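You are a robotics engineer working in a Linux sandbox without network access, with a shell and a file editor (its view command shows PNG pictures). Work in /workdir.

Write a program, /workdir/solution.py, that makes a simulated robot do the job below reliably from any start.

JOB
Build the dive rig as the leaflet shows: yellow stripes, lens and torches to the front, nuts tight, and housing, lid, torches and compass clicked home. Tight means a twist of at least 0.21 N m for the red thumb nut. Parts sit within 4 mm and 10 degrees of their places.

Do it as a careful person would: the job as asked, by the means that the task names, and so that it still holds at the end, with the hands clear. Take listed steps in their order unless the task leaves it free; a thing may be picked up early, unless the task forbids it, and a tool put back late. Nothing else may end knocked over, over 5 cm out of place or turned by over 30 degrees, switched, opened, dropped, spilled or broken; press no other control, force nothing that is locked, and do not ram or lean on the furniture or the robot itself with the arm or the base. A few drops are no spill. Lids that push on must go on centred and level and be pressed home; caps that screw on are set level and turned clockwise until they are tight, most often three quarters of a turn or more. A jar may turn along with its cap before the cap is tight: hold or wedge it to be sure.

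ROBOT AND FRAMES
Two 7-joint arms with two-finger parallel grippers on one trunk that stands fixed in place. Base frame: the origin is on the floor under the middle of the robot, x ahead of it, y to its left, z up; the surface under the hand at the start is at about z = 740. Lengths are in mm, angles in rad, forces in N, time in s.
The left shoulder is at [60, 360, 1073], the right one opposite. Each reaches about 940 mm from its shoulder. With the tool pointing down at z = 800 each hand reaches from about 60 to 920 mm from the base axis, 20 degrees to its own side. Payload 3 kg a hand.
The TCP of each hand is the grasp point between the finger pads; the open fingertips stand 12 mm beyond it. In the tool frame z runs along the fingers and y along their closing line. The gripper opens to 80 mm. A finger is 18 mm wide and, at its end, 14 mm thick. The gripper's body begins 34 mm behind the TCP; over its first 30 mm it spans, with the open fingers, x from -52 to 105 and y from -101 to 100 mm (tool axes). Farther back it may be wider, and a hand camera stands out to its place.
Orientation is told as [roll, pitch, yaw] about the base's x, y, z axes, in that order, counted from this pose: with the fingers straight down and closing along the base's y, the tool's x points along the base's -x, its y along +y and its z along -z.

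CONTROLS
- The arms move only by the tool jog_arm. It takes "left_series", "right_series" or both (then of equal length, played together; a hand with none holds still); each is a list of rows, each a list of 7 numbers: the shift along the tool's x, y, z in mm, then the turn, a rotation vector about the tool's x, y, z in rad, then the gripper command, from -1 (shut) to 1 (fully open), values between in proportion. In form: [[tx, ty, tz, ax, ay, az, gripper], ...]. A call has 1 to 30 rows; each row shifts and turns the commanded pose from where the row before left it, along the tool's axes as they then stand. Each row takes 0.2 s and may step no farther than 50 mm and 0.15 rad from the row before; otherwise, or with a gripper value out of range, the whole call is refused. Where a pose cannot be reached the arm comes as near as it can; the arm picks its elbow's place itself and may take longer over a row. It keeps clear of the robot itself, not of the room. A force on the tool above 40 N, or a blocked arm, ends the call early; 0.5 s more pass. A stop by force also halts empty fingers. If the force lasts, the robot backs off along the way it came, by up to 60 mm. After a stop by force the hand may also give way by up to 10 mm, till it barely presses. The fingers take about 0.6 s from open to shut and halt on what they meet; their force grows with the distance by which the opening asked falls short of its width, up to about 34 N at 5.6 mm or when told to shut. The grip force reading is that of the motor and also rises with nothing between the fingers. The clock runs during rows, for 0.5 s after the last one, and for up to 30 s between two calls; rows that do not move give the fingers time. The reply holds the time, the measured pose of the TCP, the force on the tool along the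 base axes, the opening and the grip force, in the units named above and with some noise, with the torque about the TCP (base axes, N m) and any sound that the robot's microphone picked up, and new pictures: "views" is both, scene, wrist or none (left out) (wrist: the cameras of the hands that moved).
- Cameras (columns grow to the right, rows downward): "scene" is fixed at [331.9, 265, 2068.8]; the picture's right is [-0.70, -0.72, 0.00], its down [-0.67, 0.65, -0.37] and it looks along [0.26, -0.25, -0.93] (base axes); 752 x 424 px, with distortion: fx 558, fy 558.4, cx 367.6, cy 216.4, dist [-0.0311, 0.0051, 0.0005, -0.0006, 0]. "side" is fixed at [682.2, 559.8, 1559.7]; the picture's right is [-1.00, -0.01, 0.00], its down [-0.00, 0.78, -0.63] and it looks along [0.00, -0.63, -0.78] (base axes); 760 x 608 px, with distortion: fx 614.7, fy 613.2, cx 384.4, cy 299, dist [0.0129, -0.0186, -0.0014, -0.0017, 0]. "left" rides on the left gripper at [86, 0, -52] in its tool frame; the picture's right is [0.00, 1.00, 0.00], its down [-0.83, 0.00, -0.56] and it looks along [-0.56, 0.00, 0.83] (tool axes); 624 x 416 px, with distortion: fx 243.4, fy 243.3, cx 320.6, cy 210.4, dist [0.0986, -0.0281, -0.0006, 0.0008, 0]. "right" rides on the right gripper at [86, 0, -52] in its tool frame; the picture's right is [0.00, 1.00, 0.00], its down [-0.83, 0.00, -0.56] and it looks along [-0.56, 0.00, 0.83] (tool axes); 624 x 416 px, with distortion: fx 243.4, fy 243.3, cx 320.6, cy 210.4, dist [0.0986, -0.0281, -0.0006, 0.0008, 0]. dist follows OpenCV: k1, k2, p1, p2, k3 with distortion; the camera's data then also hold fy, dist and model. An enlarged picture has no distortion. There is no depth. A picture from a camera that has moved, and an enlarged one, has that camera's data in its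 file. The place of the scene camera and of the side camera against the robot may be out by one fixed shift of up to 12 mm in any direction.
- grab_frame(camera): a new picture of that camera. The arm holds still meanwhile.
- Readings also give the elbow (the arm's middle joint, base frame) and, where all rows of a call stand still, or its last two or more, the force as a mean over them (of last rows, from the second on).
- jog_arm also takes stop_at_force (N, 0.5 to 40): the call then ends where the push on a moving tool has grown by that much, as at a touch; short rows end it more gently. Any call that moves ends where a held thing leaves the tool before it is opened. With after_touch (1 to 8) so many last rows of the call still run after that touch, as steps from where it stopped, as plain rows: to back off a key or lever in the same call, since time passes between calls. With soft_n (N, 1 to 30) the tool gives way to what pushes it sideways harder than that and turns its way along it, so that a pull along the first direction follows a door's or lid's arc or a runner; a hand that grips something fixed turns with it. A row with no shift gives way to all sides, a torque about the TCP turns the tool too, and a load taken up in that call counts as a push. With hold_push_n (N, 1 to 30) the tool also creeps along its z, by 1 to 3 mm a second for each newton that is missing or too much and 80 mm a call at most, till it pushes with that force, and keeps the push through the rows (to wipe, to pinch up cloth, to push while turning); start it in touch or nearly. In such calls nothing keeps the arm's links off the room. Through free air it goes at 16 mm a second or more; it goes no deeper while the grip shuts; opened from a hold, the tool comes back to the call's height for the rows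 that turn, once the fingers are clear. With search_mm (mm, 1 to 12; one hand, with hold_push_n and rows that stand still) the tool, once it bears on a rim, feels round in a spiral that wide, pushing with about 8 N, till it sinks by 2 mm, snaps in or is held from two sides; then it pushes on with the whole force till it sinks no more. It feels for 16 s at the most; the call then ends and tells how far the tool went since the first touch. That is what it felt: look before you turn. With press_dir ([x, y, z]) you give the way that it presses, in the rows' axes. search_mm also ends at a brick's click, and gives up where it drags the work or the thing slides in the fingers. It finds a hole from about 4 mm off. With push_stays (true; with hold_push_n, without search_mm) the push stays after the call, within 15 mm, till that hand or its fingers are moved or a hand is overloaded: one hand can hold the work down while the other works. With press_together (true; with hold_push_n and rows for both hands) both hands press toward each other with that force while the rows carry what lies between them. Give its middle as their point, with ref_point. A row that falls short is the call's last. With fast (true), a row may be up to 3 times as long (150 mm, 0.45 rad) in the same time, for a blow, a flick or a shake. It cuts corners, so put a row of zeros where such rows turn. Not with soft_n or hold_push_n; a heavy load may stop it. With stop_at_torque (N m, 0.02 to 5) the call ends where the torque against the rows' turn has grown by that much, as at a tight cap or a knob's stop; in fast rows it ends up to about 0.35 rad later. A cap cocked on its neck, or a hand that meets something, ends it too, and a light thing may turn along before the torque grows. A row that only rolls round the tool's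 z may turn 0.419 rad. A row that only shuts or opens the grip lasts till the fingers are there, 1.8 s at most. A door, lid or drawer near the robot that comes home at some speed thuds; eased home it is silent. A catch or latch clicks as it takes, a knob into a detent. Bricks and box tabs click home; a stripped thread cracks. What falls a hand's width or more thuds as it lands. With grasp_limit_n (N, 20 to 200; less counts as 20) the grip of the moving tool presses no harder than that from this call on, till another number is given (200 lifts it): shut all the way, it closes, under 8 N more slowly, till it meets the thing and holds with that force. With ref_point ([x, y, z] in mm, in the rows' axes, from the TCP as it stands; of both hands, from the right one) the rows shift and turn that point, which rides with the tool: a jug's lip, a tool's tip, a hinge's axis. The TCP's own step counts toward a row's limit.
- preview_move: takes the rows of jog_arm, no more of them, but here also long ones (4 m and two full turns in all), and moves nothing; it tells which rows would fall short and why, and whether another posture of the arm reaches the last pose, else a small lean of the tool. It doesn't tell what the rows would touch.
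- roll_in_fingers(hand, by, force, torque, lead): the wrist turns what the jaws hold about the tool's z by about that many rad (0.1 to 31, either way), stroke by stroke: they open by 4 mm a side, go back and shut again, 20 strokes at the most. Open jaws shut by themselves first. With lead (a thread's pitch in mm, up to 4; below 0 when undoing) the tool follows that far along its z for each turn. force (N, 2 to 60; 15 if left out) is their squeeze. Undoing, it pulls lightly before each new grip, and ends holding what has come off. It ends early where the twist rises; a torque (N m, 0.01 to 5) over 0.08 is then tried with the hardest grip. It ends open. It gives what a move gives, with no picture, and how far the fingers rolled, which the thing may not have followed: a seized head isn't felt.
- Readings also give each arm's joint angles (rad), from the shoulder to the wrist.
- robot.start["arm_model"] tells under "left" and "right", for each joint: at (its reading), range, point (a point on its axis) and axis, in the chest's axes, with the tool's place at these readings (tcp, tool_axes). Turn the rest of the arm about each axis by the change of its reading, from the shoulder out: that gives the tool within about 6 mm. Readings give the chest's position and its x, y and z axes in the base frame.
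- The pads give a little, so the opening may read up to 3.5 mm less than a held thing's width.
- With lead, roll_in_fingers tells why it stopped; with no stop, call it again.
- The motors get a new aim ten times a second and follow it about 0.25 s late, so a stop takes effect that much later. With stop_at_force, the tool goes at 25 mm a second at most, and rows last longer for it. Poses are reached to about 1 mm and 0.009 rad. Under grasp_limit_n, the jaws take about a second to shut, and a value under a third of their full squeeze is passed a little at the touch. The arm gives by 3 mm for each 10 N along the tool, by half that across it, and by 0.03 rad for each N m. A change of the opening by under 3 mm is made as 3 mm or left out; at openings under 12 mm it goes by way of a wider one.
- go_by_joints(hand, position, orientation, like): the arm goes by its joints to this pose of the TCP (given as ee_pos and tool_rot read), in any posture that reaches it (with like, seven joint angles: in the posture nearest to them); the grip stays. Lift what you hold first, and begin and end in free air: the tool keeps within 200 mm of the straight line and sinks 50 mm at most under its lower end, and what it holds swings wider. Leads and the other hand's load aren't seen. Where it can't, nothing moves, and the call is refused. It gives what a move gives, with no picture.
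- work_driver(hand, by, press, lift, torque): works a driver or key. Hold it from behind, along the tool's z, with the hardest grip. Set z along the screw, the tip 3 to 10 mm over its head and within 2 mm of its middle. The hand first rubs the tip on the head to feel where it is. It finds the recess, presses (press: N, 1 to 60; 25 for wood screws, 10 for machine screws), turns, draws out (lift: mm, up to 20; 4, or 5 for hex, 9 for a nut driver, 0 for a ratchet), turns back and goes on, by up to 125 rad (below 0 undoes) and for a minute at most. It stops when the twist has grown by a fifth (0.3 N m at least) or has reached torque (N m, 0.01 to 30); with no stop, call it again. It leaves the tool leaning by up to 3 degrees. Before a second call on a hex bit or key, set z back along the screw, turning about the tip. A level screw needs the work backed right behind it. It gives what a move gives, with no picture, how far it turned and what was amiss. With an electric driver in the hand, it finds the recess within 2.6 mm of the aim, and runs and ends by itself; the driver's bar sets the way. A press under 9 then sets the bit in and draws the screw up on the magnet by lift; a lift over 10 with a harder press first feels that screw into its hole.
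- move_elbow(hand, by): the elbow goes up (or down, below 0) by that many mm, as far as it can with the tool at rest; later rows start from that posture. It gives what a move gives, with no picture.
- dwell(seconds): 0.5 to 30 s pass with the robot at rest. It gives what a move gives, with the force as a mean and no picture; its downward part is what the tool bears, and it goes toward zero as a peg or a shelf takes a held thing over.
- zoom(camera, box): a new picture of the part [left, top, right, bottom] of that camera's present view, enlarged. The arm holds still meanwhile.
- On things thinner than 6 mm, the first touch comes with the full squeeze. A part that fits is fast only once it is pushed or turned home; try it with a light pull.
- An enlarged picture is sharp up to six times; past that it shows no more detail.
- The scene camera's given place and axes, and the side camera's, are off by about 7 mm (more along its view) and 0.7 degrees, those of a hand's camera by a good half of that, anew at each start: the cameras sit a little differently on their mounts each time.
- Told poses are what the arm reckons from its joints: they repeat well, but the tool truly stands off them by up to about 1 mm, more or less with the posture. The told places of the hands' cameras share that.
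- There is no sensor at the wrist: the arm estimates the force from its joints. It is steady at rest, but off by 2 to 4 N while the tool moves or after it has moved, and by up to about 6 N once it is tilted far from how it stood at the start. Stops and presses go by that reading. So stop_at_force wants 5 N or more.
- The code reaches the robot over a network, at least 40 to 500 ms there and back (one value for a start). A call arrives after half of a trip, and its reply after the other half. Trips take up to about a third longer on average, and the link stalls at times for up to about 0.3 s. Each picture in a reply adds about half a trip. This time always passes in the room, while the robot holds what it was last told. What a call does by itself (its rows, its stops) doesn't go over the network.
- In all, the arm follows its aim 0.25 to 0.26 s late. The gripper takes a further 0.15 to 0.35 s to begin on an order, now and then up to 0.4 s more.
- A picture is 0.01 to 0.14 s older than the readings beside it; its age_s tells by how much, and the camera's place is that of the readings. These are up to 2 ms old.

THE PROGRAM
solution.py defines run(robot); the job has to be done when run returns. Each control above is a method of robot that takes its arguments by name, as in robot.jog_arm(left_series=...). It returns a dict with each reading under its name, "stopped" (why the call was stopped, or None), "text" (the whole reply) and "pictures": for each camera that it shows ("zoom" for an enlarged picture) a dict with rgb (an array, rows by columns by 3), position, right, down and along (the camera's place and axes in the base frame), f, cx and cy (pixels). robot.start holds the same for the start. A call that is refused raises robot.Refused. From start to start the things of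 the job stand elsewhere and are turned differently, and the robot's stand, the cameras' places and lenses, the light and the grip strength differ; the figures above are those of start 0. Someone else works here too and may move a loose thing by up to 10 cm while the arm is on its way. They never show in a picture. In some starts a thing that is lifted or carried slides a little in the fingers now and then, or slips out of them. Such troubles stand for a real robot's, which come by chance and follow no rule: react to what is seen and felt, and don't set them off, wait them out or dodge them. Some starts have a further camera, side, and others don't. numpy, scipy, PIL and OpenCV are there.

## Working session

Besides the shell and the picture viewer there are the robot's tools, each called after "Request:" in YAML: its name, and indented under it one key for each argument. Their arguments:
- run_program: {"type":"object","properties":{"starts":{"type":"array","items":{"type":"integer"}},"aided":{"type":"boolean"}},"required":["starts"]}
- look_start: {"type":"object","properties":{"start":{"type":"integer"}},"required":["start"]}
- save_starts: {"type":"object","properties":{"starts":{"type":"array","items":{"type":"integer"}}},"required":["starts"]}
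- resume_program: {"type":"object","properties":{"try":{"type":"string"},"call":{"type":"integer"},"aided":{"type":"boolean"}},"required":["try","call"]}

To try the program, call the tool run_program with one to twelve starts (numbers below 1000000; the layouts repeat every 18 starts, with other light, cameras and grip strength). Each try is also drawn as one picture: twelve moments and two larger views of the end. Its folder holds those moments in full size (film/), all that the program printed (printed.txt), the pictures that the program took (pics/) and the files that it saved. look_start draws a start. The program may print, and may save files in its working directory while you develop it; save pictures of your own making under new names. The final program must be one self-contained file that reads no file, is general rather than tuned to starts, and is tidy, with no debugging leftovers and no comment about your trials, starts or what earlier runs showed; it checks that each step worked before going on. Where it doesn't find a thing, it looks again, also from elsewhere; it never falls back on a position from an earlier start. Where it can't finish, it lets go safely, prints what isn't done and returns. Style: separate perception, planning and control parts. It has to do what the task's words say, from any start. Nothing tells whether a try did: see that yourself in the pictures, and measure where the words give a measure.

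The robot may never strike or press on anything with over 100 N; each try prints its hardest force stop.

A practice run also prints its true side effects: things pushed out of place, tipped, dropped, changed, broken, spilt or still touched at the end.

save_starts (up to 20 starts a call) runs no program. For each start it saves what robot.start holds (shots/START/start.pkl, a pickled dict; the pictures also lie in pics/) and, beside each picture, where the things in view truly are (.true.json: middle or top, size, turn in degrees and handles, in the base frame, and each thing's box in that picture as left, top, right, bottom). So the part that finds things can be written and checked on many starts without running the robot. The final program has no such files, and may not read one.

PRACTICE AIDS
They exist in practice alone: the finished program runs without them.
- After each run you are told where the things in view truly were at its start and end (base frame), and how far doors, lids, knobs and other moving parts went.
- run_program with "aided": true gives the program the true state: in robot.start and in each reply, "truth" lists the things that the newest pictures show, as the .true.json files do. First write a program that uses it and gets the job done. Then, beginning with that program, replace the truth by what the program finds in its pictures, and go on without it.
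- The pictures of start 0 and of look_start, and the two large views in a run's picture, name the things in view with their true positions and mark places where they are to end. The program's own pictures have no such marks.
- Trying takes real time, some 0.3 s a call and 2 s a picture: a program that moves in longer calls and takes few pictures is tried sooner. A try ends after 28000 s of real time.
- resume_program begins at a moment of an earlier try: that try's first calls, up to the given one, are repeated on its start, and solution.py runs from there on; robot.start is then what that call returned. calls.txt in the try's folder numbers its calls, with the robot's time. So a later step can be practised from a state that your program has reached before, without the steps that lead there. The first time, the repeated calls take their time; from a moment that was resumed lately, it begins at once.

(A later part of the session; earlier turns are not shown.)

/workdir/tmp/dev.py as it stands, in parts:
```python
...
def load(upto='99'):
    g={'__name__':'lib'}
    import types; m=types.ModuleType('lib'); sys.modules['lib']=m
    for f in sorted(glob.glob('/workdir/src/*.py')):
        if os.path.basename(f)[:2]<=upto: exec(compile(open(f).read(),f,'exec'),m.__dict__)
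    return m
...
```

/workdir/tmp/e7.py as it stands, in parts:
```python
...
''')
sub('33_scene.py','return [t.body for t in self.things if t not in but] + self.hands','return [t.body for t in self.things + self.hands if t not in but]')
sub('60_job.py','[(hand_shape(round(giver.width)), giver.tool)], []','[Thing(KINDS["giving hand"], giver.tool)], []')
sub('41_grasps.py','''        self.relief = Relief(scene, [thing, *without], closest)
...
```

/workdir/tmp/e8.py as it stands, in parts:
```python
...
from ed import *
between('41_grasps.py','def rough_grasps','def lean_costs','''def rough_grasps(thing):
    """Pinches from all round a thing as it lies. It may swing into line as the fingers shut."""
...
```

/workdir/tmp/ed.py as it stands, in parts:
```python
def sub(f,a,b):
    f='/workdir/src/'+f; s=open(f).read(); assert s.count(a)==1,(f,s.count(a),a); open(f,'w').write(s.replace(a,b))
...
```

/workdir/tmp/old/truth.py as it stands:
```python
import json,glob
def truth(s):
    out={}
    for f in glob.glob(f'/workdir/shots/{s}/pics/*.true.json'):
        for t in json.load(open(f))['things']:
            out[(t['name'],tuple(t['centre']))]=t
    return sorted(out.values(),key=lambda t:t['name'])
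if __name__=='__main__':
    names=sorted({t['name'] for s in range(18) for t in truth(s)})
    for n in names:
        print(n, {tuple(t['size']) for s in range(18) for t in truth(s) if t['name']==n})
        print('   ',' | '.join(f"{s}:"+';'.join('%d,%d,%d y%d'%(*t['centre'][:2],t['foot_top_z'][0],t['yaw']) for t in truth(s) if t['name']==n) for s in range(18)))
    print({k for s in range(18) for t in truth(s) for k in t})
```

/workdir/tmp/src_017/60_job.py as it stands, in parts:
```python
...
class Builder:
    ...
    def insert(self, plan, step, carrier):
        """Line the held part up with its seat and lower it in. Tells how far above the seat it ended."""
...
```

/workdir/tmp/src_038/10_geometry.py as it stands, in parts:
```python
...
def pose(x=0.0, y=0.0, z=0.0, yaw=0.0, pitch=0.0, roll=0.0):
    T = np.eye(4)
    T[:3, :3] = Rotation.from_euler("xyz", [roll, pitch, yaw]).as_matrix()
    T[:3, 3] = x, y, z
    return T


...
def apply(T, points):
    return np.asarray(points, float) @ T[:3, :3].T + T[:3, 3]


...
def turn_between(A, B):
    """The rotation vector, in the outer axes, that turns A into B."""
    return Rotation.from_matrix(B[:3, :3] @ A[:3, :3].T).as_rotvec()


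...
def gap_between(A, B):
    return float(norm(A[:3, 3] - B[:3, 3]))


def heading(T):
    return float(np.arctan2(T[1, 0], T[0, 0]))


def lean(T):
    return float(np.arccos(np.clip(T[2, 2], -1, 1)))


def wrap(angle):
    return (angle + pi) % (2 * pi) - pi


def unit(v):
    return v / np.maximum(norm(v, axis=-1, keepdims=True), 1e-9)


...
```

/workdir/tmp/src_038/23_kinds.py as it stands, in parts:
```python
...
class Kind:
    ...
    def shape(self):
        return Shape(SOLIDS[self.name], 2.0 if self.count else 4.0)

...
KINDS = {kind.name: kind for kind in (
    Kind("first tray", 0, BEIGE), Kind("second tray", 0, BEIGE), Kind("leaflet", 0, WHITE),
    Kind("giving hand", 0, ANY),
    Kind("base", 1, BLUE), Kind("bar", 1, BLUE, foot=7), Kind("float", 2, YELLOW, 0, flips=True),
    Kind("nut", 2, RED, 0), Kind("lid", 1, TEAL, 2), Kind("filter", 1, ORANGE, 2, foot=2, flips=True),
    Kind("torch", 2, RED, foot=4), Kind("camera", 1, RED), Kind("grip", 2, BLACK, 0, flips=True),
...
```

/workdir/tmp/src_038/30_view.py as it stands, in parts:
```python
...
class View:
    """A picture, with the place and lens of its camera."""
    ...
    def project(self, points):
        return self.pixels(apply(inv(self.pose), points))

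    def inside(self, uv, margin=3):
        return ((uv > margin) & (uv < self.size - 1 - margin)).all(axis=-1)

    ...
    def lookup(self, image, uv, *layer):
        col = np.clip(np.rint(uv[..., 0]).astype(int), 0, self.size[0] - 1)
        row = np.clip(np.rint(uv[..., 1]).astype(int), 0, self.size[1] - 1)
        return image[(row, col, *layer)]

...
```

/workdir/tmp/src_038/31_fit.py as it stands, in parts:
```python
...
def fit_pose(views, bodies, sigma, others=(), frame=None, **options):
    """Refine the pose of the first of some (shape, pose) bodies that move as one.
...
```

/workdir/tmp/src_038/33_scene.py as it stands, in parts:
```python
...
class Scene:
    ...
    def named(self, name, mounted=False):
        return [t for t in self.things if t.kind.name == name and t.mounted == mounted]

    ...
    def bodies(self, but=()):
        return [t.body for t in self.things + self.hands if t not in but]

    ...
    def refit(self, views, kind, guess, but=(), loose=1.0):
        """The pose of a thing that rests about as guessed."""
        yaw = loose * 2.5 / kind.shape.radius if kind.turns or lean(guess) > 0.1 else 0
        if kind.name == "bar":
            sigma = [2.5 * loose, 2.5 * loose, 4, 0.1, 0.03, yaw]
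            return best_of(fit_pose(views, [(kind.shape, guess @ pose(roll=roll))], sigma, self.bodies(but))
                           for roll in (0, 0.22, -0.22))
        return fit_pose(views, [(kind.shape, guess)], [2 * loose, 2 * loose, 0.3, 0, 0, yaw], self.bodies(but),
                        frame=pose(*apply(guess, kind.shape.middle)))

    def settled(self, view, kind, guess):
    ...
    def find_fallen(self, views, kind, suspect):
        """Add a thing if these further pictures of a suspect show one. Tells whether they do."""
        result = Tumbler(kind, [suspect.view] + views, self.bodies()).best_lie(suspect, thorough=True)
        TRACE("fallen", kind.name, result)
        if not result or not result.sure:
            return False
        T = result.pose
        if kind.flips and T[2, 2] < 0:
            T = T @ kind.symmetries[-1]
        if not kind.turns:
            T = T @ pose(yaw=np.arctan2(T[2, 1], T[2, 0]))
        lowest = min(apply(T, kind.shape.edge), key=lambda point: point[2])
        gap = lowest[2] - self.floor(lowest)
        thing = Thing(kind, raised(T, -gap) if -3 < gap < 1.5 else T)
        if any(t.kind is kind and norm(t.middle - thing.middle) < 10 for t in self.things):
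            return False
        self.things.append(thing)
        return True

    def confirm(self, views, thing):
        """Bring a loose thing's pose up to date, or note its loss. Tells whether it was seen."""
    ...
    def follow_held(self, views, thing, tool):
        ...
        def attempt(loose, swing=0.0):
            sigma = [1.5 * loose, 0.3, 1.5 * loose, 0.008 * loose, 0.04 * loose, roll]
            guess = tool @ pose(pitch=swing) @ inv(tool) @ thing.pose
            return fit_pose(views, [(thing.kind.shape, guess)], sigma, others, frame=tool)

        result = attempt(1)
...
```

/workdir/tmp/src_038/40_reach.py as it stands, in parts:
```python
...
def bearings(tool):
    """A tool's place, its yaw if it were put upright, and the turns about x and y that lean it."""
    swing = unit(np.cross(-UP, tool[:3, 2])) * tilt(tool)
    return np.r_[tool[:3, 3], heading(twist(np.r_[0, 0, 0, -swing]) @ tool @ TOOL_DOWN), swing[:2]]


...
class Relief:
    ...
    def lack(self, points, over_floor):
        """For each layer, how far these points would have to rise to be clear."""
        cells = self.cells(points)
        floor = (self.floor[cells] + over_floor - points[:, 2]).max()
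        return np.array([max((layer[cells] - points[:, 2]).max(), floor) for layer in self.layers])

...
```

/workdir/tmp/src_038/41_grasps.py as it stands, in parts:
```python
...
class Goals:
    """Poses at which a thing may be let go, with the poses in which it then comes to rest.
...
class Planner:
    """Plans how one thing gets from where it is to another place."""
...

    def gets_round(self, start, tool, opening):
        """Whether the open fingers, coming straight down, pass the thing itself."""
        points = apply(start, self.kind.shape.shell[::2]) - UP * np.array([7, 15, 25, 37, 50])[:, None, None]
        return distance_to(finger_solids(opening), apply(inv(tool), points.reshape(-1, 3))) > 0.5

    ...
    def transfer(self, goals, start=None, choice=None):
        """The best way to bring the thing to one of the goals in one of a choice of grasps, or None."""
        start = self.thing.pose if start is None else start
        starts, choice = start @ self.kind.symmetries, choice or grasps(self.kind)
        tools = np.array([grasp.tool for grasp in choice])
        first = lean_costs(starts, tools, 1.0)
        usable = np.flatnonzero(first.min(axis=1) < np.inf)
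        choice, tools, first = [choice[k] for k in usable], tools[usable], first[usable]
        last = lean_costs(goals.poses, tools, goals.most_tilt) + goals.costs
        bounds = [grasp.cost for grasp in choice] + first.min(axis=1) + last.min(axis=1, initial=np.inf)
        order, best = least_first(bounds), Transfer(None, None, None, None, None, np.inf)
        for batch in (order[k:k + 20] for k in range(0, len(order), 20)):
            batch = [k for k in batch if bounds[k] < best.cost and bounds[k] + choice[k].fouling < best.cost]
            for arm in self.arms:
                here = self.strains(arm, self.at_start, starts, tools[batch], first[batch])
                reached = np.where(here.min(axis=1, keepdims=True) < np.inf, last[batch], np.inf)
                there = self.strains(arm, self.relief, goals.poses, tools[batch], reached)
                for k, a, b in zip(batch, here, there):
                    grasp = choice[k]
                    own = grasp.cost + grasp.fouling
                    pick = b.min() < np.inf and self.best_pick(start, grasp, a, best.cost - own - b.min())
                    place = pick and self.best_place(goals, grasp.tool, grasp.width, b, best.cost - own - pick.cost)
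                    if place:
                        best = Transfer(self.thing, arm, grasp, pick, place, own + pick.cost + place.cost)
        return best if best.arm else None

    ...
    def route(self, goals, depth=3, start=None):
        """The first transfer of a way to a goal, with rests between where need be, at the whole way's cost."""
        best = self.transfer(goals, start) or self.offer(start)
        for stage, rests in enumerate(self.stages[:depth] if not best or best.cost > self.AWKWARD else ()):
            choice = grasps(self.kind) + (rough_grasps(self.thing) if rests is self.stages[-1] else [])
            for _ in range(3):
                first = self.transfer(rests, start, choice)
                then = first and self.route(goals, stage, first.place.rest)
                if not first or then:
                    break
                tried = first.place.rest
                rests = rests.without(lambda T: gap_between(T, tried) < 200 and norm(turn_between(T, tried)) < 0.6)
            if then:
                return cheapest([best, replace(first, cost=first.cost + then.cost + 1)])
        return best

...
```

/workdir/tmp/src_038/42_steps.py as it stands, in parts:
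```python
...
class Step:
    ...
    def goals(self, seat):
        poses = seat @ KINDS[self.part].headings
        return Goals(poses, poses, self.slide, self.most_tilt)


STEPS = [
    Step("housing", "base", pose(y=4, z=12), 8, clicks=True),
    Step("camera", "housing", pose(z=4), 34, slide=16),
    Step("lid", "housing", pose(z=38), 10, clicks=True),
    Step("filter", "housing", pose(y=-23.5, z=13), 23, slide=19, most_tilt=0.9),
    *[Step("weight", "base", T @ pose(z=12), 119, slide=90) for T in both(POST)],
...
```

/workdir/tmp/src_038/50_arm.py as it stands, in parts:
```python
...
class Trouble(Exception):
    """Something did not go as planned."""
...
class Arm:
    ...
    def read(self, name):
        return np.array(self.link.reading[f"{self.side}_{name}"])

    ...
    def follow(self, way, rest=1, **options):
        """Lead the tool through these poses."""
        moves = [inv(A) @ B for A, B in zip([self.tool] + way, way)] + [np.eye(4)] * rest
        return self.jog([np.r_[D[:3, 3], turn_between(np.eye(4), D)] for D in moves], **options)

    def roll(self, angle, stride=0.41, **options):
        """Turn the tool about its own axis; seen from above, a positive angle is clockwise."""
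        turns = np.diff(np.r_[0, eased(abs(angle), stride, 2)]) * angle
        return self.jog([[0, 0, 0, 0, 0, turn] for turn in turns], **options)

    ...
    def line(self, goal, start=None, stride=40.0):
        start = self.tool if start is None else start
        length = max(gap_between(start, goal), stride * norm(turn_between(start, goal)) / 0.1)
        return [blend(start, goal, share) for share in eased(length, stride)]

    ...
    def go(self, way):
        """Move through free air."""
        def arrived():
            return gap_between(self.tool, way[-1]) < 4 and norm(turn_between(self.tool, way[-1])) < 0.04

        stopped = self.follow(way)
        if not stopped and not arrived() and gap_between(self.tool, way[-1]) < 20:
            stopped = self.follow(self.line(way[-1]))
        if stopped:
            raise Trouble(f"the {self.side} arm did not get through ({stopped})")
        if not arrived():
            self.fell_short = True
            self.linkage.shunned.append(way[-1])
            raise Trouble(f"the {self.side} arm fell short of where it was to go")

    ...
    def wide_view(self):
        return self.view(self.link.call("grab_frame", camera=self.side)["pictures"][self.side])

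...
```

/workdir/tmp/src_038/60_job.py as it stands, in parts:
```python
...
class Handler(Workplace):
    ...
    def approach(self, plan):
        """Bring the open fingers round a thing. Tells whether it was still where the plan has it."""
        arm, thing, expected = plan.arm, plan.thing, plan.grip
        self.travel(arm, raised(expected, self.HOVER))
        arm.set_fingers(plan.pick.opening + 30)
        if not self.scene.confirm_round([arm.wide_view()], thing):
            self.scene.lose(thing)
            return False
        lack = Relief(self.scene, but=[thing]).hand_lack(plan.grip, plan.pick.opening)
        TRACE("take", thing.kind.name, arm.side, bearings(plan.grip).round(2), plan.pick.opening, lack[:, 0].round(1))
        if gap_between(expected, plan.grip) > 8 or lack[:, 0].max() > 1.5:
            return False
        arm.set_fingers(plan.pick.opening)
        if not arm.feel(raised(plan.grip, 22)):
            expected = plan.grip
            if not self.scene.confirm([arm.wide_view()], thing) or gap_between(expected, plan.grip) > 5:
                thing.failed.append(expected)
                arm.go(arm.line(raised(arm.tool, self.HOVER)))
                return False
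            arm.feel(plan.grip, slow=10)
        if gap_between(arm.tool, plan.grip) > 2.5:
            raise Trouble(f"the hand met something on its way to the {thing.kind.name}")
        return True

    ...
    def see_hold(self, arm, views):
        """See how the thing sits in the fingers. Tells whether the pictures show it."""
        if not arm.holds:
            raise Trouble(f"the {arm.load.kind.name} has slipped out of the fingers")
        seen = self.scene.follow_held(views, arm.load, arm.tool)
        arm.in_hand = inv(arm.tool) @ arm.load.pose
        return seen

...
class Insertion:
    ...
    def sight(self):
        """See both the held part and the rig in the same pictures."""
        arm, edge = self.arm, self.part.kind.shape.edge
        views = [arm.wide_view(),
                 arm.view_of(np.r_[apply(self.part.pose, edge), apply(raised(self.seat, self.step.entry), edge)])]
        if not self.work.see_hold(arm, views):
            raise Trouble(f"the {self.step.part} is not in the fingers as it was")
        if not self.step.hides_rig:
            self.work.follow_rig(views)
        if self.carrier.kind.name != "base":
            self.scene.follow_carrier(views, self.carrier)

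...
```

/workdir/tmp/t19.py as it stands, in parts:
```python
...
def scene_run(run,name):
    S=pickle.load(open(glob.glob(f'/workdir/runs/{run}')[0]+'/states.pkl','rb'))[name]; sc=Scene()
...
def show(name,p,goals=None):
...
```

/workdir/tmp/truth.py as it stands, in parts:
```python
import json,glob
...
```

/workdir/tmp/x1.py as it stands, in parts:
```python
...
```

View /workdir/tmp/m1.png

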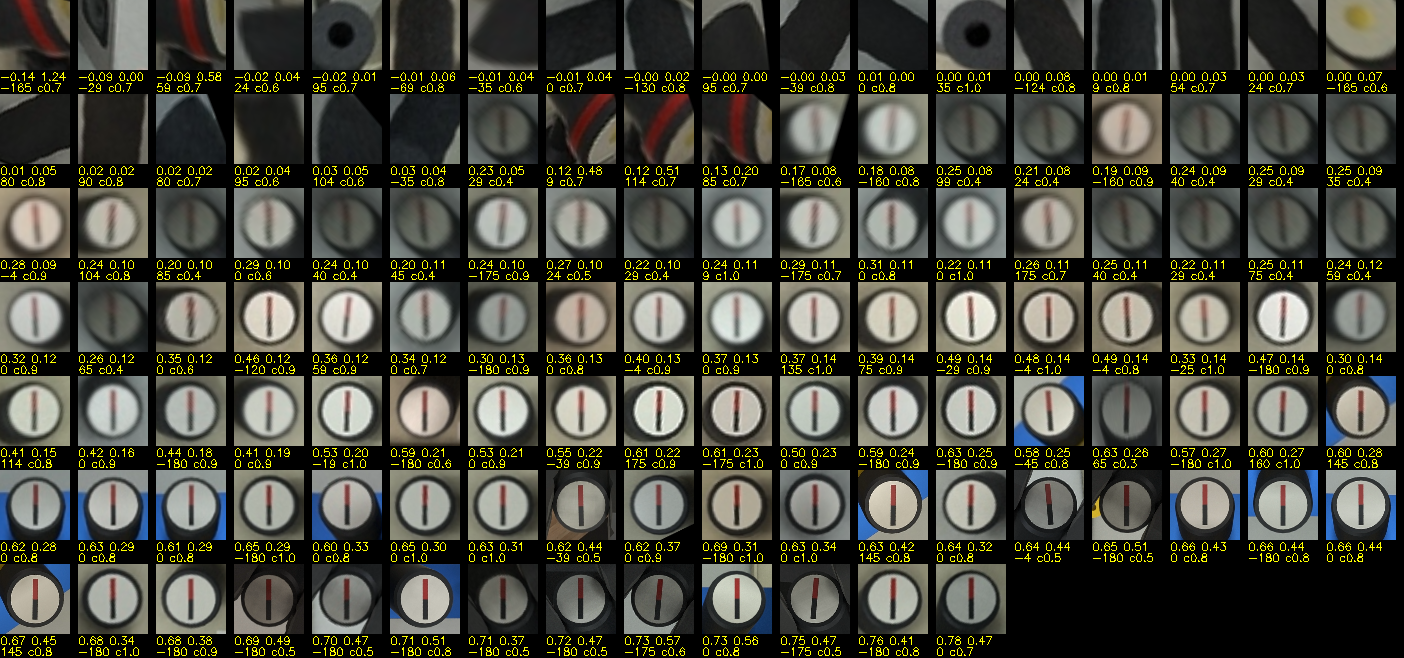

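```bash
cd /workdir; python - <<'E'
import sys; sys.path.insert(0,'tmp')
from ed import *
s=open('src/32_find.py').read().rstrip('\n')
s+='''


def needle_turn(views, T):
    """How far a compass is spun about its axis from pose T, going by its needle; 0 if that does not show."""
    angles, dial = np.arange(72) * pi / 36, T @ pose(z=19)
    spokes = np.array([apply(dial @ pose(yaw=angle), np.outer(range(3, 10), [0, 1, 0])) for angle in angles])
    votes = np.zeros(len(angles))
    for view in views:
        uv = view.project(spokes)
        if unit(view.pose[:3, 3] - dial[:3, 3]) @ dial[:3, 2] > 0.3 and view.inside(uv).all():
            shades = view.lookup(view.balanced, uv).mean(axis=1)
            red, green, _ = (shades / (np.median(shades, axis=0) + 1e-6)).T
            dark = 1 - np.maximum(green, np.roll(green, 36))
            redder = red - green - np.roll(red - green, 36)
            votes += (dark > 0.17) * (redder > 0.07) * (dark + redder)
    return float(wrap(angles[votes.argmax()]))


def fit_thing(views, kind, guess, sigma, others, frame):
    """Refine the pose of a thing; a compass, which is round, is spun to where its needle points."""
    result = fit_pose(views, [(kind.shape, guess)], sigma, others, frame)
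    spin = needle_turn(views, result.pose) if kind.name == "compass" else 0
    if abs(spin) > 0.12:
        result = fit_pose(views, [(kind.shape, result.pose @ pose(yaw=spin))], sigma, others, frame)
    return result
'''
open('src/32_find.py','w').write(s)
sub('33_scene.py','''        return fit_pose(views, [(kind.shape, guess)], [2 * loose, 2 * loose, 0.3, 0, 0, yaw], self.bodies(but),
                        frame=pose(*apply(guess, kind.shape.middle)))
''','''        return fit_thing(views, kind, guess, [2 * loose, 2 * loose, 0.3, 0, 0, yaw], self.bodies(but),
                         pose(*apply(guess, kind.shape.middle)))
''')
sub('33_scene.py','''            return fit_pose(views, [(thing.kind.shape, guess)], sigma, others, frame=tool)
''','''            return fit_thing(views, thing.kind, guess, sigma, others, tool)
''')
sub('33_scene.py','''        if not kind.turns:
            T = T @ pose(yaw=np.arctan2(T[2, 1], T[2, 0]))
''','''        if not kind.turns:
            T = T @ pose(yaw=np.arctan2(T[2, 1], T[2, 0]))
        if kind.name == "compass":
            T = T @ pose(yaw=needle_turn(views, T))
''')
sub('10_geometry.py','''def heading(T):''','''def is_near(A, B, gap, angle):
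    return gap_between(A, B) < gap and norm(turn_between(A, B)) < angle


def heading(T):''')
sub('60_job.py','''        if gap_between(expected, plan.grip) > 8 or lack[:, 0].max() > 1.5:''','''        if not is_near(expected, plan.grip, 8, 0.4) or lack[:, 0].max() > 1.5:''')
sub('60_job.py','''            if not self.scene.confirm([arm.wide_view()], thing) or gap_between(expected, plan.grip) > 5:''','''            if not (self.scene.confirm([arm.wide_view()], thing) and is_near(expected, plan.grip, 5, 0.4)):''')
sub('60_job.py','''        if not self.work.see_hold(arm, views):
            raise Trouble(f"the {self.step.part} is not in the fingers as it was")''','''        if not self.work.see_hold(arm, views) or norm(turn_between(self.part.pose, self.seat)) > 0.9:
            raise Trouble(f"the {self.step.part} is not in the fingers as it was")''')
sub('50_arm.py','''        def arrived():
            return gap_between(self.tool, way[-1]) < 4 and norm(turn_between(self.tool, way[-1])) < 0.04

        stopped = self.follow(way)
        if not stopped and not arrived() and gap_between(self.tool, way[-1]) < 20:
            stopped = self.follow(self.line(way[-1]))
        if stopped:
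            raise Trouble(f"the {self.side} arm did not get through ({stopped})")
        if not arrived():
            self.fell_short = True
            self.linkage.shunned.append(way[-1])
''','''        stopped, goal = self.follow(way), way[-1]
        if not stopped and not is_near(self.tool, goal, 4, 0.04) and gap_between(self.tool, goal) < 20:
            stopped = self.follow(self.line(goal))
        if stopped:
            raise Trouble(f"the {self.side} arm did not get through ({stopped})")
        if not is_near(self.tool, goal, 4, 0.04):
            self.fell_short = True
            self.linkage.shunned.append(goal)
''')
sub('41_grasps.py','''lambda T: gap_between(T, tried) < 200 and norm(turn_between(T, tried)) < 0.6)''','''lambda T: is_near(T, tried, 200, 0.6))''')
E
cat tmp/t19.py; cat src/40_reach.py | sed -n 1,140p
```

```text
from dev import *
import time,types
st=pickle.load(open('/workdir/shots/0/start.pkl','rb'))
chest=np.eye(4); chest[:3,:3]=np.array(st['chest axes']).T; chest[:3,3]=st['chest position']
arms=[types.SimpleNamespace(side=h,linkage=Linkage(st['arm_model'][h],chest)) for h in ('left','right')]
def scene_of(s):
    F,Tn=pickle.load(open(f'/workdir/tmp/scene{s}.pkl','rb')); sc=Scene(); sc.fixtures=[Thing(KINDS[n],T) for n,T in F]
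    sc.things=[Thing(KINDS[n],T) for n,T in Tn if n in('compass','bar')]
    sc.things+=[Thing(KINDS[n],T) for n,T in true_poses(s) if n!='bar' or not sc.named('bar')]
    return sc
def scene_run(run,name):
    S=pickle.load(open(glob.glob(f'/workdir/runs/{run}')[0]+'/states.pkl','rb'))[name]; sc=Scene()
    sc.fixtures=[Thing(KINDS[n],T) for n,T in S['fix']]; sc.things=[Thing(KINDS[n],T,m) for n,T,m in S['things']]; return sc
def sp(T): return np.sign(T[2,0])*tilt(T)
def show(name,p,goals=None):
    if not p: return name[:4]+' NONE'
    a=p.thing.pose@p.pick.turn@p.grasp.tool; b=p.place.goal@p.grasp.tool
    return '%s %s c%.1f w%.0f %.2f>%.2f'%(name[:4],p.arm.side[0],p.cost,p.grasp.width,sp(a),sp(b))+(' d%.0f'%p.place.drop if p.place.drop else '')+(' g%.2f'%lean(p.place.goal@inv(p.place.rest)) if lean(p.place.goal@inv(p.place.rest))>.01 else '')+(' T' if p.place.rest[2,3]<741 or abs(p.place.rest[1,3])>200 else '')
if __name__=='__main__':
  for s in sys.argv[1:]:
    sc=scene_of(int(s)) if s.isdigit() else scene_run(s,'base'); t0=time.time(); base=sc.named('base')[0]; out=[]
    goal=sc.bench; p=Planner(sc,arms,base).route(Goals(goal[None],goal[None],0,.63)); out.append(show('base',p)); base.pose=goal; base.mounted=True
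    for step in STEPS:
        goal=sc.named(step.carrier,True)[0].pose@step.seat
        g=step.goals(goal); p=next_transfer(sc,arms,sc.named(step.part),g)
        while p and not g.has(p.place.rest): out.append(show(p.thing.kind.name,p)); p.thing.pose=p.place.rest; p=next_transfer(sc,arms,sc.named(step.part),g)
        t=p.thing if p else sc.named(step.part)[0]; out.append(show(step.part,p)); t.pose=goal; t.mounted=True
    print(s,'%.0fs'%(time.time()-t0),' | '.join(out))


# ----------------------------------------------------------------------------
# Planning: what an arm reaches, and what the hand would touch
# ----------------------------------------------------------------------------

class Linkage:
    """An arm's joints, for telling which tool poses it reaches with the elbow up.

    shunned lists the poses that the arm has failed to reach all the same.
    """

    def __init__(self, model, chest):
        self.rest = np.array(model["at"])
        self.low, self.high = np.array(model["range"]).T
        self.points = apply(chest, model["point"])
        self.axes = unit(np.array(model["axis"]) @ chest[:3, :3].T)
        self.tcp = apply(chest, model["tcp"])
        self.tool_axes = np.array(model["tool_axes"]) @ chest[:3, :3].T
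        self.side = np.sign(self.points[0, 1])
        self.roll_sign = np.sign(self.axes[6] @ self.tool_axes[2])
        self.shunned = []

    def _chain(self, angles):
        """The tool's place and axes, and each joint's axis and point, for many postures."""
        R, shift, axes, points = np.tile(np.eye(3), (len(angles), 1, 1)), 0.0, [], []
        for k, turn in enumerate((angles - self.rest).T):
            axes.append(R @ self.axes[k])
            points.append(R @ self.points[k] + shift)
            R = R @ Rotation.from_rotvec(turn[:, None] * self.axes[k]).as_matrix()
            shift = points[-1] - R @ self.points[k]
        return R @ self.tcp + shift, R @ self.tool_axes.T, np.stack(axes, 1), np.stack(points, 1)

    def postures(self, tools):
        """Joint angles for each tool pose, and by how many mm they miss it."""
        angles = np.tile(self.rest * [1, 1, 0, 1, 0, 1, 1], (len(tools), 1))
        freedom = np.array([1, 1, 0.15, 1, 1, 1, 0])
        for _ in range(22):
            tcp, R, axes, points = self._chain(angles)
            miss = np.c_[tools[:, :3, 3] - tcp, 200 * (tools[:, :3, 2] - R[:, :, 2])]
            J = np.concatenate([np.cross(axes, tcp[:, None] - points),
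                                200 * np.cross(axes, R[:, None, :, 2])], axis=2) * freedom[:, None]
            step = np.linalg.solve(J @ J.swapaxes(1, 2) + 100 * np.eye(7), J @ miss[..., None])[..., 0]
            angles = angles + freedom * step / np.maximum(np.abs(step).max(axis=1, keepdims=True) / 0.3, 1)
        roll = np.arctan2((tools[:, :3, 0] * R[:, :, 1]).sum(axis=1), (tools[:, :3, 0] * R[:, :, 0]).sum(axis=1))
        middle = (self.low[6] + self.high[6]) / 2
        angles[:, 6] = middle + wrap(angles[:, 6] + self.roll_sign * roll - middle)
        return angles, norm(miss, axis=1)

    def elbow(self, tool):
        return self._chain(self.postures(tool[None])[0])[3][0, 3]

    def balls(self, angles):
        """The middles of balls that take in the forearm and the wrist, which bulges to one side."""
        _, _, axes, points = self._chain(angles)
        back, aside = np.array([[0, 0], [0, 75], [70, 70], [140, 50], [210, 0], [280, 0], [384, 0]]).T[..., None]
        return points[:, None, 5] + self.side * back * axes[:, None, 4] + aside * axes[:, None, 5]

    def strain(self, tools, relief):
        """A cost for each tool pose: 0 where it is easy, infinite where it is out of reach."""
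        angles, miss = self.postures(tools)
        margin = np.minimum(angles - self.low, self.high - angles).min(axis=1)
        balls = self.balls(angles)
        beside = np.minimum(balls[..., 1].min(axis=1) - relief.BALL, (tools[:, 1] @ hand_corners().T).min(axis=1))
        room = np.minimum(beside - relief.wall, -relief.ball_lack(balls))
        across = -self.side * tools[:, 1, 3]
        cost = (2 * ramp(angles[:, 3], 1.1, 0.65) + 2 * ramp(margin, 0.5, 0.15) + ramp(across, -100, 200)
                + 2 * ramp(room, 60, 15))
        for T in self.shunned:
            alike = (tools[:, :3, :3] * T[:3, :3]).sum(axis=(1, 2)) > 1 + 2 * np.cos(0.45)
            cost += 8 * (alike & (norm(tools[:, :2, 3] - T[:2, 3], axis=1) < 70))
        return np.where((miss < 1) & (angles[:, 3] > 0.65) & (margin > 0.15) & (across < 200) & (room > 15),
                        cost, np.inf)

    def roll_room(self, angles):
        """How far the tool can still turn about its own axis in the positive sense."""
        return self.high[6] - angles[6] if self.roll_sign > 0 else angles[6] - self.low[6]

    def turn_to(self, start, angles, goal):
        """The change of yaw from one tool pose to another that keeps the wrist in its range."""
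        bearing = [np.arctan2(*(T[:2, 3] - self.points[0, :2])[::-1]) for T in (start, goal)]
        wrist = self.postures(goal[None])[0][0, 6] - angles[6]
        likely = bearing[1] - bearing[0] + np.sign(self.axes[6, 2]) * wrist
        return likely + wrap(bearings(goal)[3] - bearings(start)[3] - likely)


def tool_at(x, y, z, yaw=0.0, pitch=0.0, roll=0.0):
    return pose(x, y, z, yaw, pitch, roll) @ TOOL_DOWN


def tilt(tools):
    """How far tools lean from pointing straight down."""
    return np.arccos(np.clip(-tools[..., 2, 2], -1, 1))


def bearings(tool):
    """A tool's place, its yaw if it were put upright, and the turns about x and y that lean it."""
    swing = unit(np.cross(-UP, tool[:3, 2])) * tilt(tool)
    return np.r_[tool[:3, 3], heading(twist(np.r_[0, 0, 0, -swing]) @ tool @ TOOL_DOWN), swing[:2]]


def from_bearings(numbers):
    return nudged(tool_at(*numbers[:4]), np.r_[0, 0, 0, numbers[4:], 0])


class Relief:
    """The height of what stands on the table, on a grid of millimetres.

    Each layer has a wider margin round things than the one before. The hand
    comes and goes straight up and down, so it is clear where it is above them.
    """
    CORNER, SIZE = np.array([150, -850]), np.array([1000, 1700])
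    CLUTTER, BALL = 85.0, 65.0

    def __init__(self, scene, but=(), closest=1.5):
        margins = (closest, 3, 6, 12)
        top = np.zeros(self.SIZE, np.float32)
        for shape, T in scene.bodies(but) + [f.body for f in scene.fixtures]:
            points = apply(T, shape.skin)
            points = points[points[:, 2] > TABLE + TRAY_FLOOR + 0.5]
            np.maximum.at(top, self.cells(points), points[:, 2])
        top = cv2.morphologyEx(top, cv2.MORPH_CLOSE, np.ones((5, 5), np.uint8))
        self.layers = []
        for before, margin in zip((0,) + margins, margins):
            width = 2 * (int(margin + 0.5) - int(before + 0.5)) + 1
            top = cv2.dilate(top, cv2.getStructuringElement(cv2.MORPH_ELLIPSE, (width, width)))
            self.layers.append(top + margin / 2)
        self.floor = np.full(self.SIZE, TABLE, np.float32)
        sides = []
        for tray in scene.fixtures[:2]:
            rim = apply(tray.pose, np.c_[outline(tray.kind.shape.high[:2], 0, 1)[0], np.zeros(8)])
            cv2.fillConvexPoly(self.floor, np.int32(self.cells(rim))[::-1].T.copy(), TABLE + TRAY_FLOOR)
            sides.extend(self.cells(rim)[1])
        for beyond in (np.s_[:, :min(sides) - 15], np.s_[:, max(sides) + 15:]):
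            for layer in self.layers[2:]:
                layer[beyond] = np.maximum(layer[beyond], TABLE + self.CLUTTER)
        self.wall = scene.table[0][1]

    @cached_property
    def ball_heights(self):
```

```bash
cd /workdir/tmp; cat > t66.py <<'E'
from t19 import *
K=KINDS['filter']; step=STEPS[3]
for d in sorted(glob.glob('/workdir/runs/0[23]*/states.pkl'))[::3]:
    run=d.split('/')[-2]
    try: sc=scene_run(run,'3_filter')
    except Exception as e: continue
    if not sc.named('filter'): continue
    t=sc.named('filter')[0]; goal=sc.named('housing',True)[0].pose@step.seat
    p0=Planner(sc,arms,t).transfer(step.goals(goal))
    if t.pose[0,1]<0: t.pose=t.pose@pose(yaw=pi)
    keep=K.symmetries; K.__dict__['symmetries']=np.eye(4)[None]
    p1=Planner(sc,arms,t).transfer(Goals(goal[None],goal[None],step.slide,step.most_tilt))
    K.__dict__['symmetries']=keep
    f=lambda p: p and show('filter',p)+' yaw %.0f>%.0f'%(np.degrees(bearings(p.thing.pose@p.pick.turn@p.grasp.tool)[3]),np.degrees(bearings(p.place.goal@p.grasp.tool)[3]))
    print(run,round(np.degrees(heading(t.pose))),f(p1),'| free',p0 and show('f',p0))
E
time python t66.py
```

```text
020_start1 -91 filt l c2.0 w4 0.21>0.21 d19 yaw -91>-89 | free f l c2.0 w4 0.21>0.21 d19
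020_start5 -90 None | free f l c13.5 w44 0.52>0.52 d19
023_start23 -89 None | free f l c7.4 w4 0.37>0.37 d18
023_start28 -89 filt l c2.0 w4 0.21>0.21 d19 yaw -89>-90 | free f l c2.0 w4 0.21>0.21 d19
024_start22 -90 filt l c11.5 w44 -0.24>-0.24 d18 yaw -0>-1 | free f l c11.1 w44 0.37>0.37 d19
024_start29 -89 filt l c5.0 w4 0.21>0.21 d18 yaw -89>-90 | free f l c2.0 w4 0.21>0.21 d19
024_start49 -89 filt l c12.0 w44 -0.31>-0.31 d17 yaw 1>-0 | free f l c11.2 w44 0.37>0.37 d19
026_start18 -91 filt l c2.0 w4 0.21>0.21 d19 yaw -91>-90 | free f l c2.0 w4 0.21>0.21 d19
026_start35 -89 filt l c2.0 w4 0.21>0.21 d19 yaw -89>-90 | free f l c2.0 w4 0.21>0.21 d19
026_start41 -90 None | free f l c17.5 w44 0.52>0.52 d19
028_start42 -89 filt l c2.0 w4 0.21>0.21 d19 yaw -89>-90 | free f l c2.0 w4 0.21>0.21 d19
028_start45 -89 filt l c2.7 w4 0.21>0.21 d19 yaw -89>-90 | free f l c2.7 w4 0.21>0.21 d19
031_start57 -88 filt l c4.8 w4 0.24>0.24 d19 yaw -88>-90 | free f l c2.0 w4 0.21>0.21 d19
036_start50 -90 filt l c2.0 w4 0.21>0.21 d19 yaw -90>-90 | free f l c2.0 w4 0.21>0.21 d19
037_start60 -90 filt l c2.8 w4 0.32>0.21 d19 yaw -92>-90 | free f l c2.8 w4 0.32>0.21 d19
037_start63 -90 filt l c2.9 w4 0.21>0.21 d19 yaw -90>-89 | free f l c2.9 w4 0.21>0.21 d19
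037_start66 -90 filt l c2.8 w4 0.31>0.21 d19 yaw -92>-90 | free f l c2.8 w4 0.33>0.21 d19
real	0m23.165s
user	0m25.014s
sys	0m0.088s
```

```bash
cd /workdir/tmp; cat > t67.py <<'E'
from t19 import *
K=KINDS['filter']; step=STEPS[3]
for run in ['036_start50','037_start60','037_start63','037_start66','031_start57','024_start29']:
    sc=scene_run(run,'3_filter'); t=sc.named('filter')[0]; goal=sc.named('housing',True)[0].pose@step.seat
    p=Planner(sc,arms,t).transfer(step.goals(goal))
    a=p.thing.pose@p.pick.turn@p.grasp.tool; b=p.place.goal@p.grasp.tool
    print(run,show('filter',p),'yaw %.0f>%.0f'%(np.degrees(bearings(a)[3]),np.degrees(bearings(b)[3])),'net turn %.0f'%np.degrees(norm(turn_between(p.thing.pose@p.pick.turn,p.place.goal))))
E
python t67.py; for r in 036_start50 037_start60 037_start63 037_start66; do grep -h "take filter" ../runs/$r/trace.txt | head -2; done
```

```text
036_start50 filt l c2.0 w4 0.21>0.21 d19 yaw 90>-90 net turn 180
037_start60 filt l c2.8 w4 0.32>0.21 d19 yaw -92>-90 net turn 14
037_start63 filt l c2.9 w4 0.21>0.21 d19 yaw -90>-89 net turn 0
037_start66 filt l c2.8 w4 0.31>0.21 d19 yaw -92>-90 net turn 14
031_start57 filt l c2.0 w4 0.21>0.21 d19 yaw 92>-90 net turn 178
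024_start29 filt l c2.0 w4 0.21>0.21 d19 yaw 91>-90 net turn 179
[163] take filter left [585.72 173.1  787.85   1.58  -0.21  -0.  ] 20 [-17.5 -37.6]
[230] take filter left [652.7  182.08 785.22  -1.6    0.21   0.24] 20 [-17.8 -38.4]
[226] take filter left [585.23 217.96 787.88  -1.57   0.21   0.  ] 20 [-17.5 -60.2]
[269] take filter left [461.38  61.58 781.93  -1.57   0.21   0.  ] 20 [-15.4  -3.8]
[205] take filter left [646.48 331.62 785.34  -1.6    0.2    0.24] 20 [-17.9 -35.9]
```

```bash
cd /workdir; python - <<'E'
import sys; sys.path.insert(0,'tmp')
from ed import *
sub('41_grasps.py','''    def gets_round(self, start, tool, opening):''','''    def about_turns(self, starts, goal):
        """For a thing with two like faces, the cost of turning it round on its way from each start to a goal."""
        return 2.0 * (self.kind.turns == 2) * (starts[:, :3, 1] @ goal[:3, 1] < 0)

    def gets_round(self, start, tool, opening):''')
sub('41_grasps.py','''                    own = grasp.cost + grasp.fouling
                    pick =''','''                    own = grasp.cost + grasp.fouling
                    a = a + self.about_turns(starts, goals.poses[b.argmin()])
                    pick =''')
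E
cd tmp; python t67.py; python t19.py 0 2 4 | cut -c1-330; cat > t68.py <<'E'
from dev import *
out=pickle.load(open('compass.pkl','rb')); n=bad=0
def mk(p,place,grey):
    p=dict(p); p['rgb']=cv2.imdecode(p['rgb'],1); return View(p,place,grey)
for name,k,T,score,vs,sigma in out[::6]:
    views=[mk(*v) for v in vs]
    if lean(T)>0.05 or score<0.6: continue
    r=fit_thing(views,KINDS['compass'],T,[2,2,.3,0,0,.14],[],pose(*apply(T,[0,0,9.5]))); n+=1
    if abs(needle_turn(views,r.pose))>0.13 or r.score<score-0.12: bad+=1; print(name,k,round(score,2),round(r.score,2),round(needle_turn(views,r.pose),2))
print(n,bad)
E
python t68.py; cd ..; sed 's/^SEED=.*/SEED=5; CHANCE={"":0,"compass":1}/' tmp/x1.py > tmp/x_compass.py; python tmp/build.py extra=x_compass.py
```

```text
036_start50 filt l c2.0 w4 0.21>0.21 d19 yaw -90>-90 net turn 0
037_start60 filt l c2.8 w4 0.32>0.21 d19 yaw -92>-90 net turn 14
037_start63 filt l c2.9 w4 0.21>0.21 d19 yaw -90>-89 net turn 0
037_start66 filt l c2.8 w4 0.31>0.21 d19 yaw -92>-90 net turn 14
031_start57 filt l c2.4 w4 0.31>0.31 d16 yaw 92>90 net turn 2
024_start29 filt l c2.4 w4 0.31>0.31 d16 yaw 91>90 net turn 1
0 45s base r c5.6 w48 0.24>0.24 T | hous l c5.1 w38 0.37>0.37 | came l c3.2 w26 0.31>0.31 d15 | lid l c4.1 w38 0.37>0.37 | filt l c2.0 w4 0.21>0.21 d19 | weig l c4.0 w46 0.00>0.00 d78 | weig l c6.4 w46 -0.31>-0.31 d78 | grip l c0.3 w29 0.00>0.00 | grip l c0.9 w29 0.00>0.00 | bar r c5.4 w36 0.01>0.00 | nut r c1.2 w30 0.00>0.00 | 
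2 72s base l c5.7 w48 0.24>0.24 T | came l c3.0 w26 0.31>0.31 T | grip l c1.3 w29 -0.42>-0.42 T | hous l c3.8 w38 0.37>0.37 | came l c4.0 w64 0.63>0.63 d15 | lid l c4.9 w38 0.37>0.37 | filt l c2.0 w4 0.21>0.21 d19 | weig l c5.1 w46 -0.24>-0.24 d77 | weig l c7.0 w46 0.00>0.00 d78 | grip l c0.4 w29 0.00>0.00 | grip l c2.0 w29 -0.4
4 47s base l c5.7 w48 0.24>0.24 T | grip l c1.2 w29 -0.42>-0.42 T | hous l c3.8 w38 0.38>0.37 | came l c3.2 w26 0.31>0.31 d15 | lid l c5.7 w38 0.38>0.37 | grip l c1.8 w29 0.63>0.63 T | filt l c2.0 w4 0.21>0.21 d19 | weig l c4.3 w46 0.00>0.00 d78 | weig l c6.9 w46 -0.24>-0.24 d76 | grip l c1.7 w29 0.52>0.52 d1 | grip l c2.0 w29 0
020_start1 80 0.62 0.14 0.0
023_start24 146 0.8 0.13 0.0
024_start33 93 0.81 0.1 0.0
036_start57 77 0.84 0.11 0.0
68 4
```

```bash
cd /workdir/tmp; cat > t69.py <<'E'
from dev import *
out=pickle.load(open('compass.pkl','rb'))
def mk(p,place,grey):
    p=dict(p); p['rgb']=cv2.imdecode(p['rgb'],1); return View(p,place,grey)
sh=KINDS['compass'].shape
for name,k,T,score,vs,sigma in out:
    if (name,k) not in [('020_start1',80),('023_start24',146),('024_start33',93),('036_start57',77)]: continue
    views=[mk(*v) for v in vs]; fr=pose(*apply(T,[0,0,9.5]))
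    r=fit_pose(views,[(sh,T)],[2,2,.3,0,0,.14],[],fr); s=needle_turn(views,r.pose)
    print(name,k,len(views),np.round(sigma,3),'first',round(r.edges,2),round(r.colours,2),r.x.round(2),'spin',round(s,2),'at T',round(needle_turn(views,T),2),[v[0]['f'] for v in vs],[v[2] for v in vs])
E
python t69.py
```

```text
020_start1 80 1 [2.    2.    0.3   0.    0.    0.146] first 0.29 0.49 [ 0.09 -0.06  0.   -0.02] spin 0.0 at T 0.0 [397.4] [array([145., 153., 153.])]
023_start24 146 1 [2.    2.    0.3   0.    0.    0.146] first 0.25 0.5 [ 0.67  1.87 -0.02 -0.01] spin 0.0 at T 0.0 [243.4] [array([189., 189., 181.])]
024_start33 93 1 [2.    2.    0.3   0.    0.    0.146] first 0.21 0.5 [ 0.34  2.45 -0.04 -0.01] spin 0.0 at T 0.0 [397.4] [array([138., 154., 161.])]
036_start57 77 1 [2.    2.    0.3   0.    0.    0.146] first 0.22 0.49 [-0.76 -3.91  0.    0.02] spin 0.0 at T 0.0 [397.4] [array([163., 165., 161.])]
```

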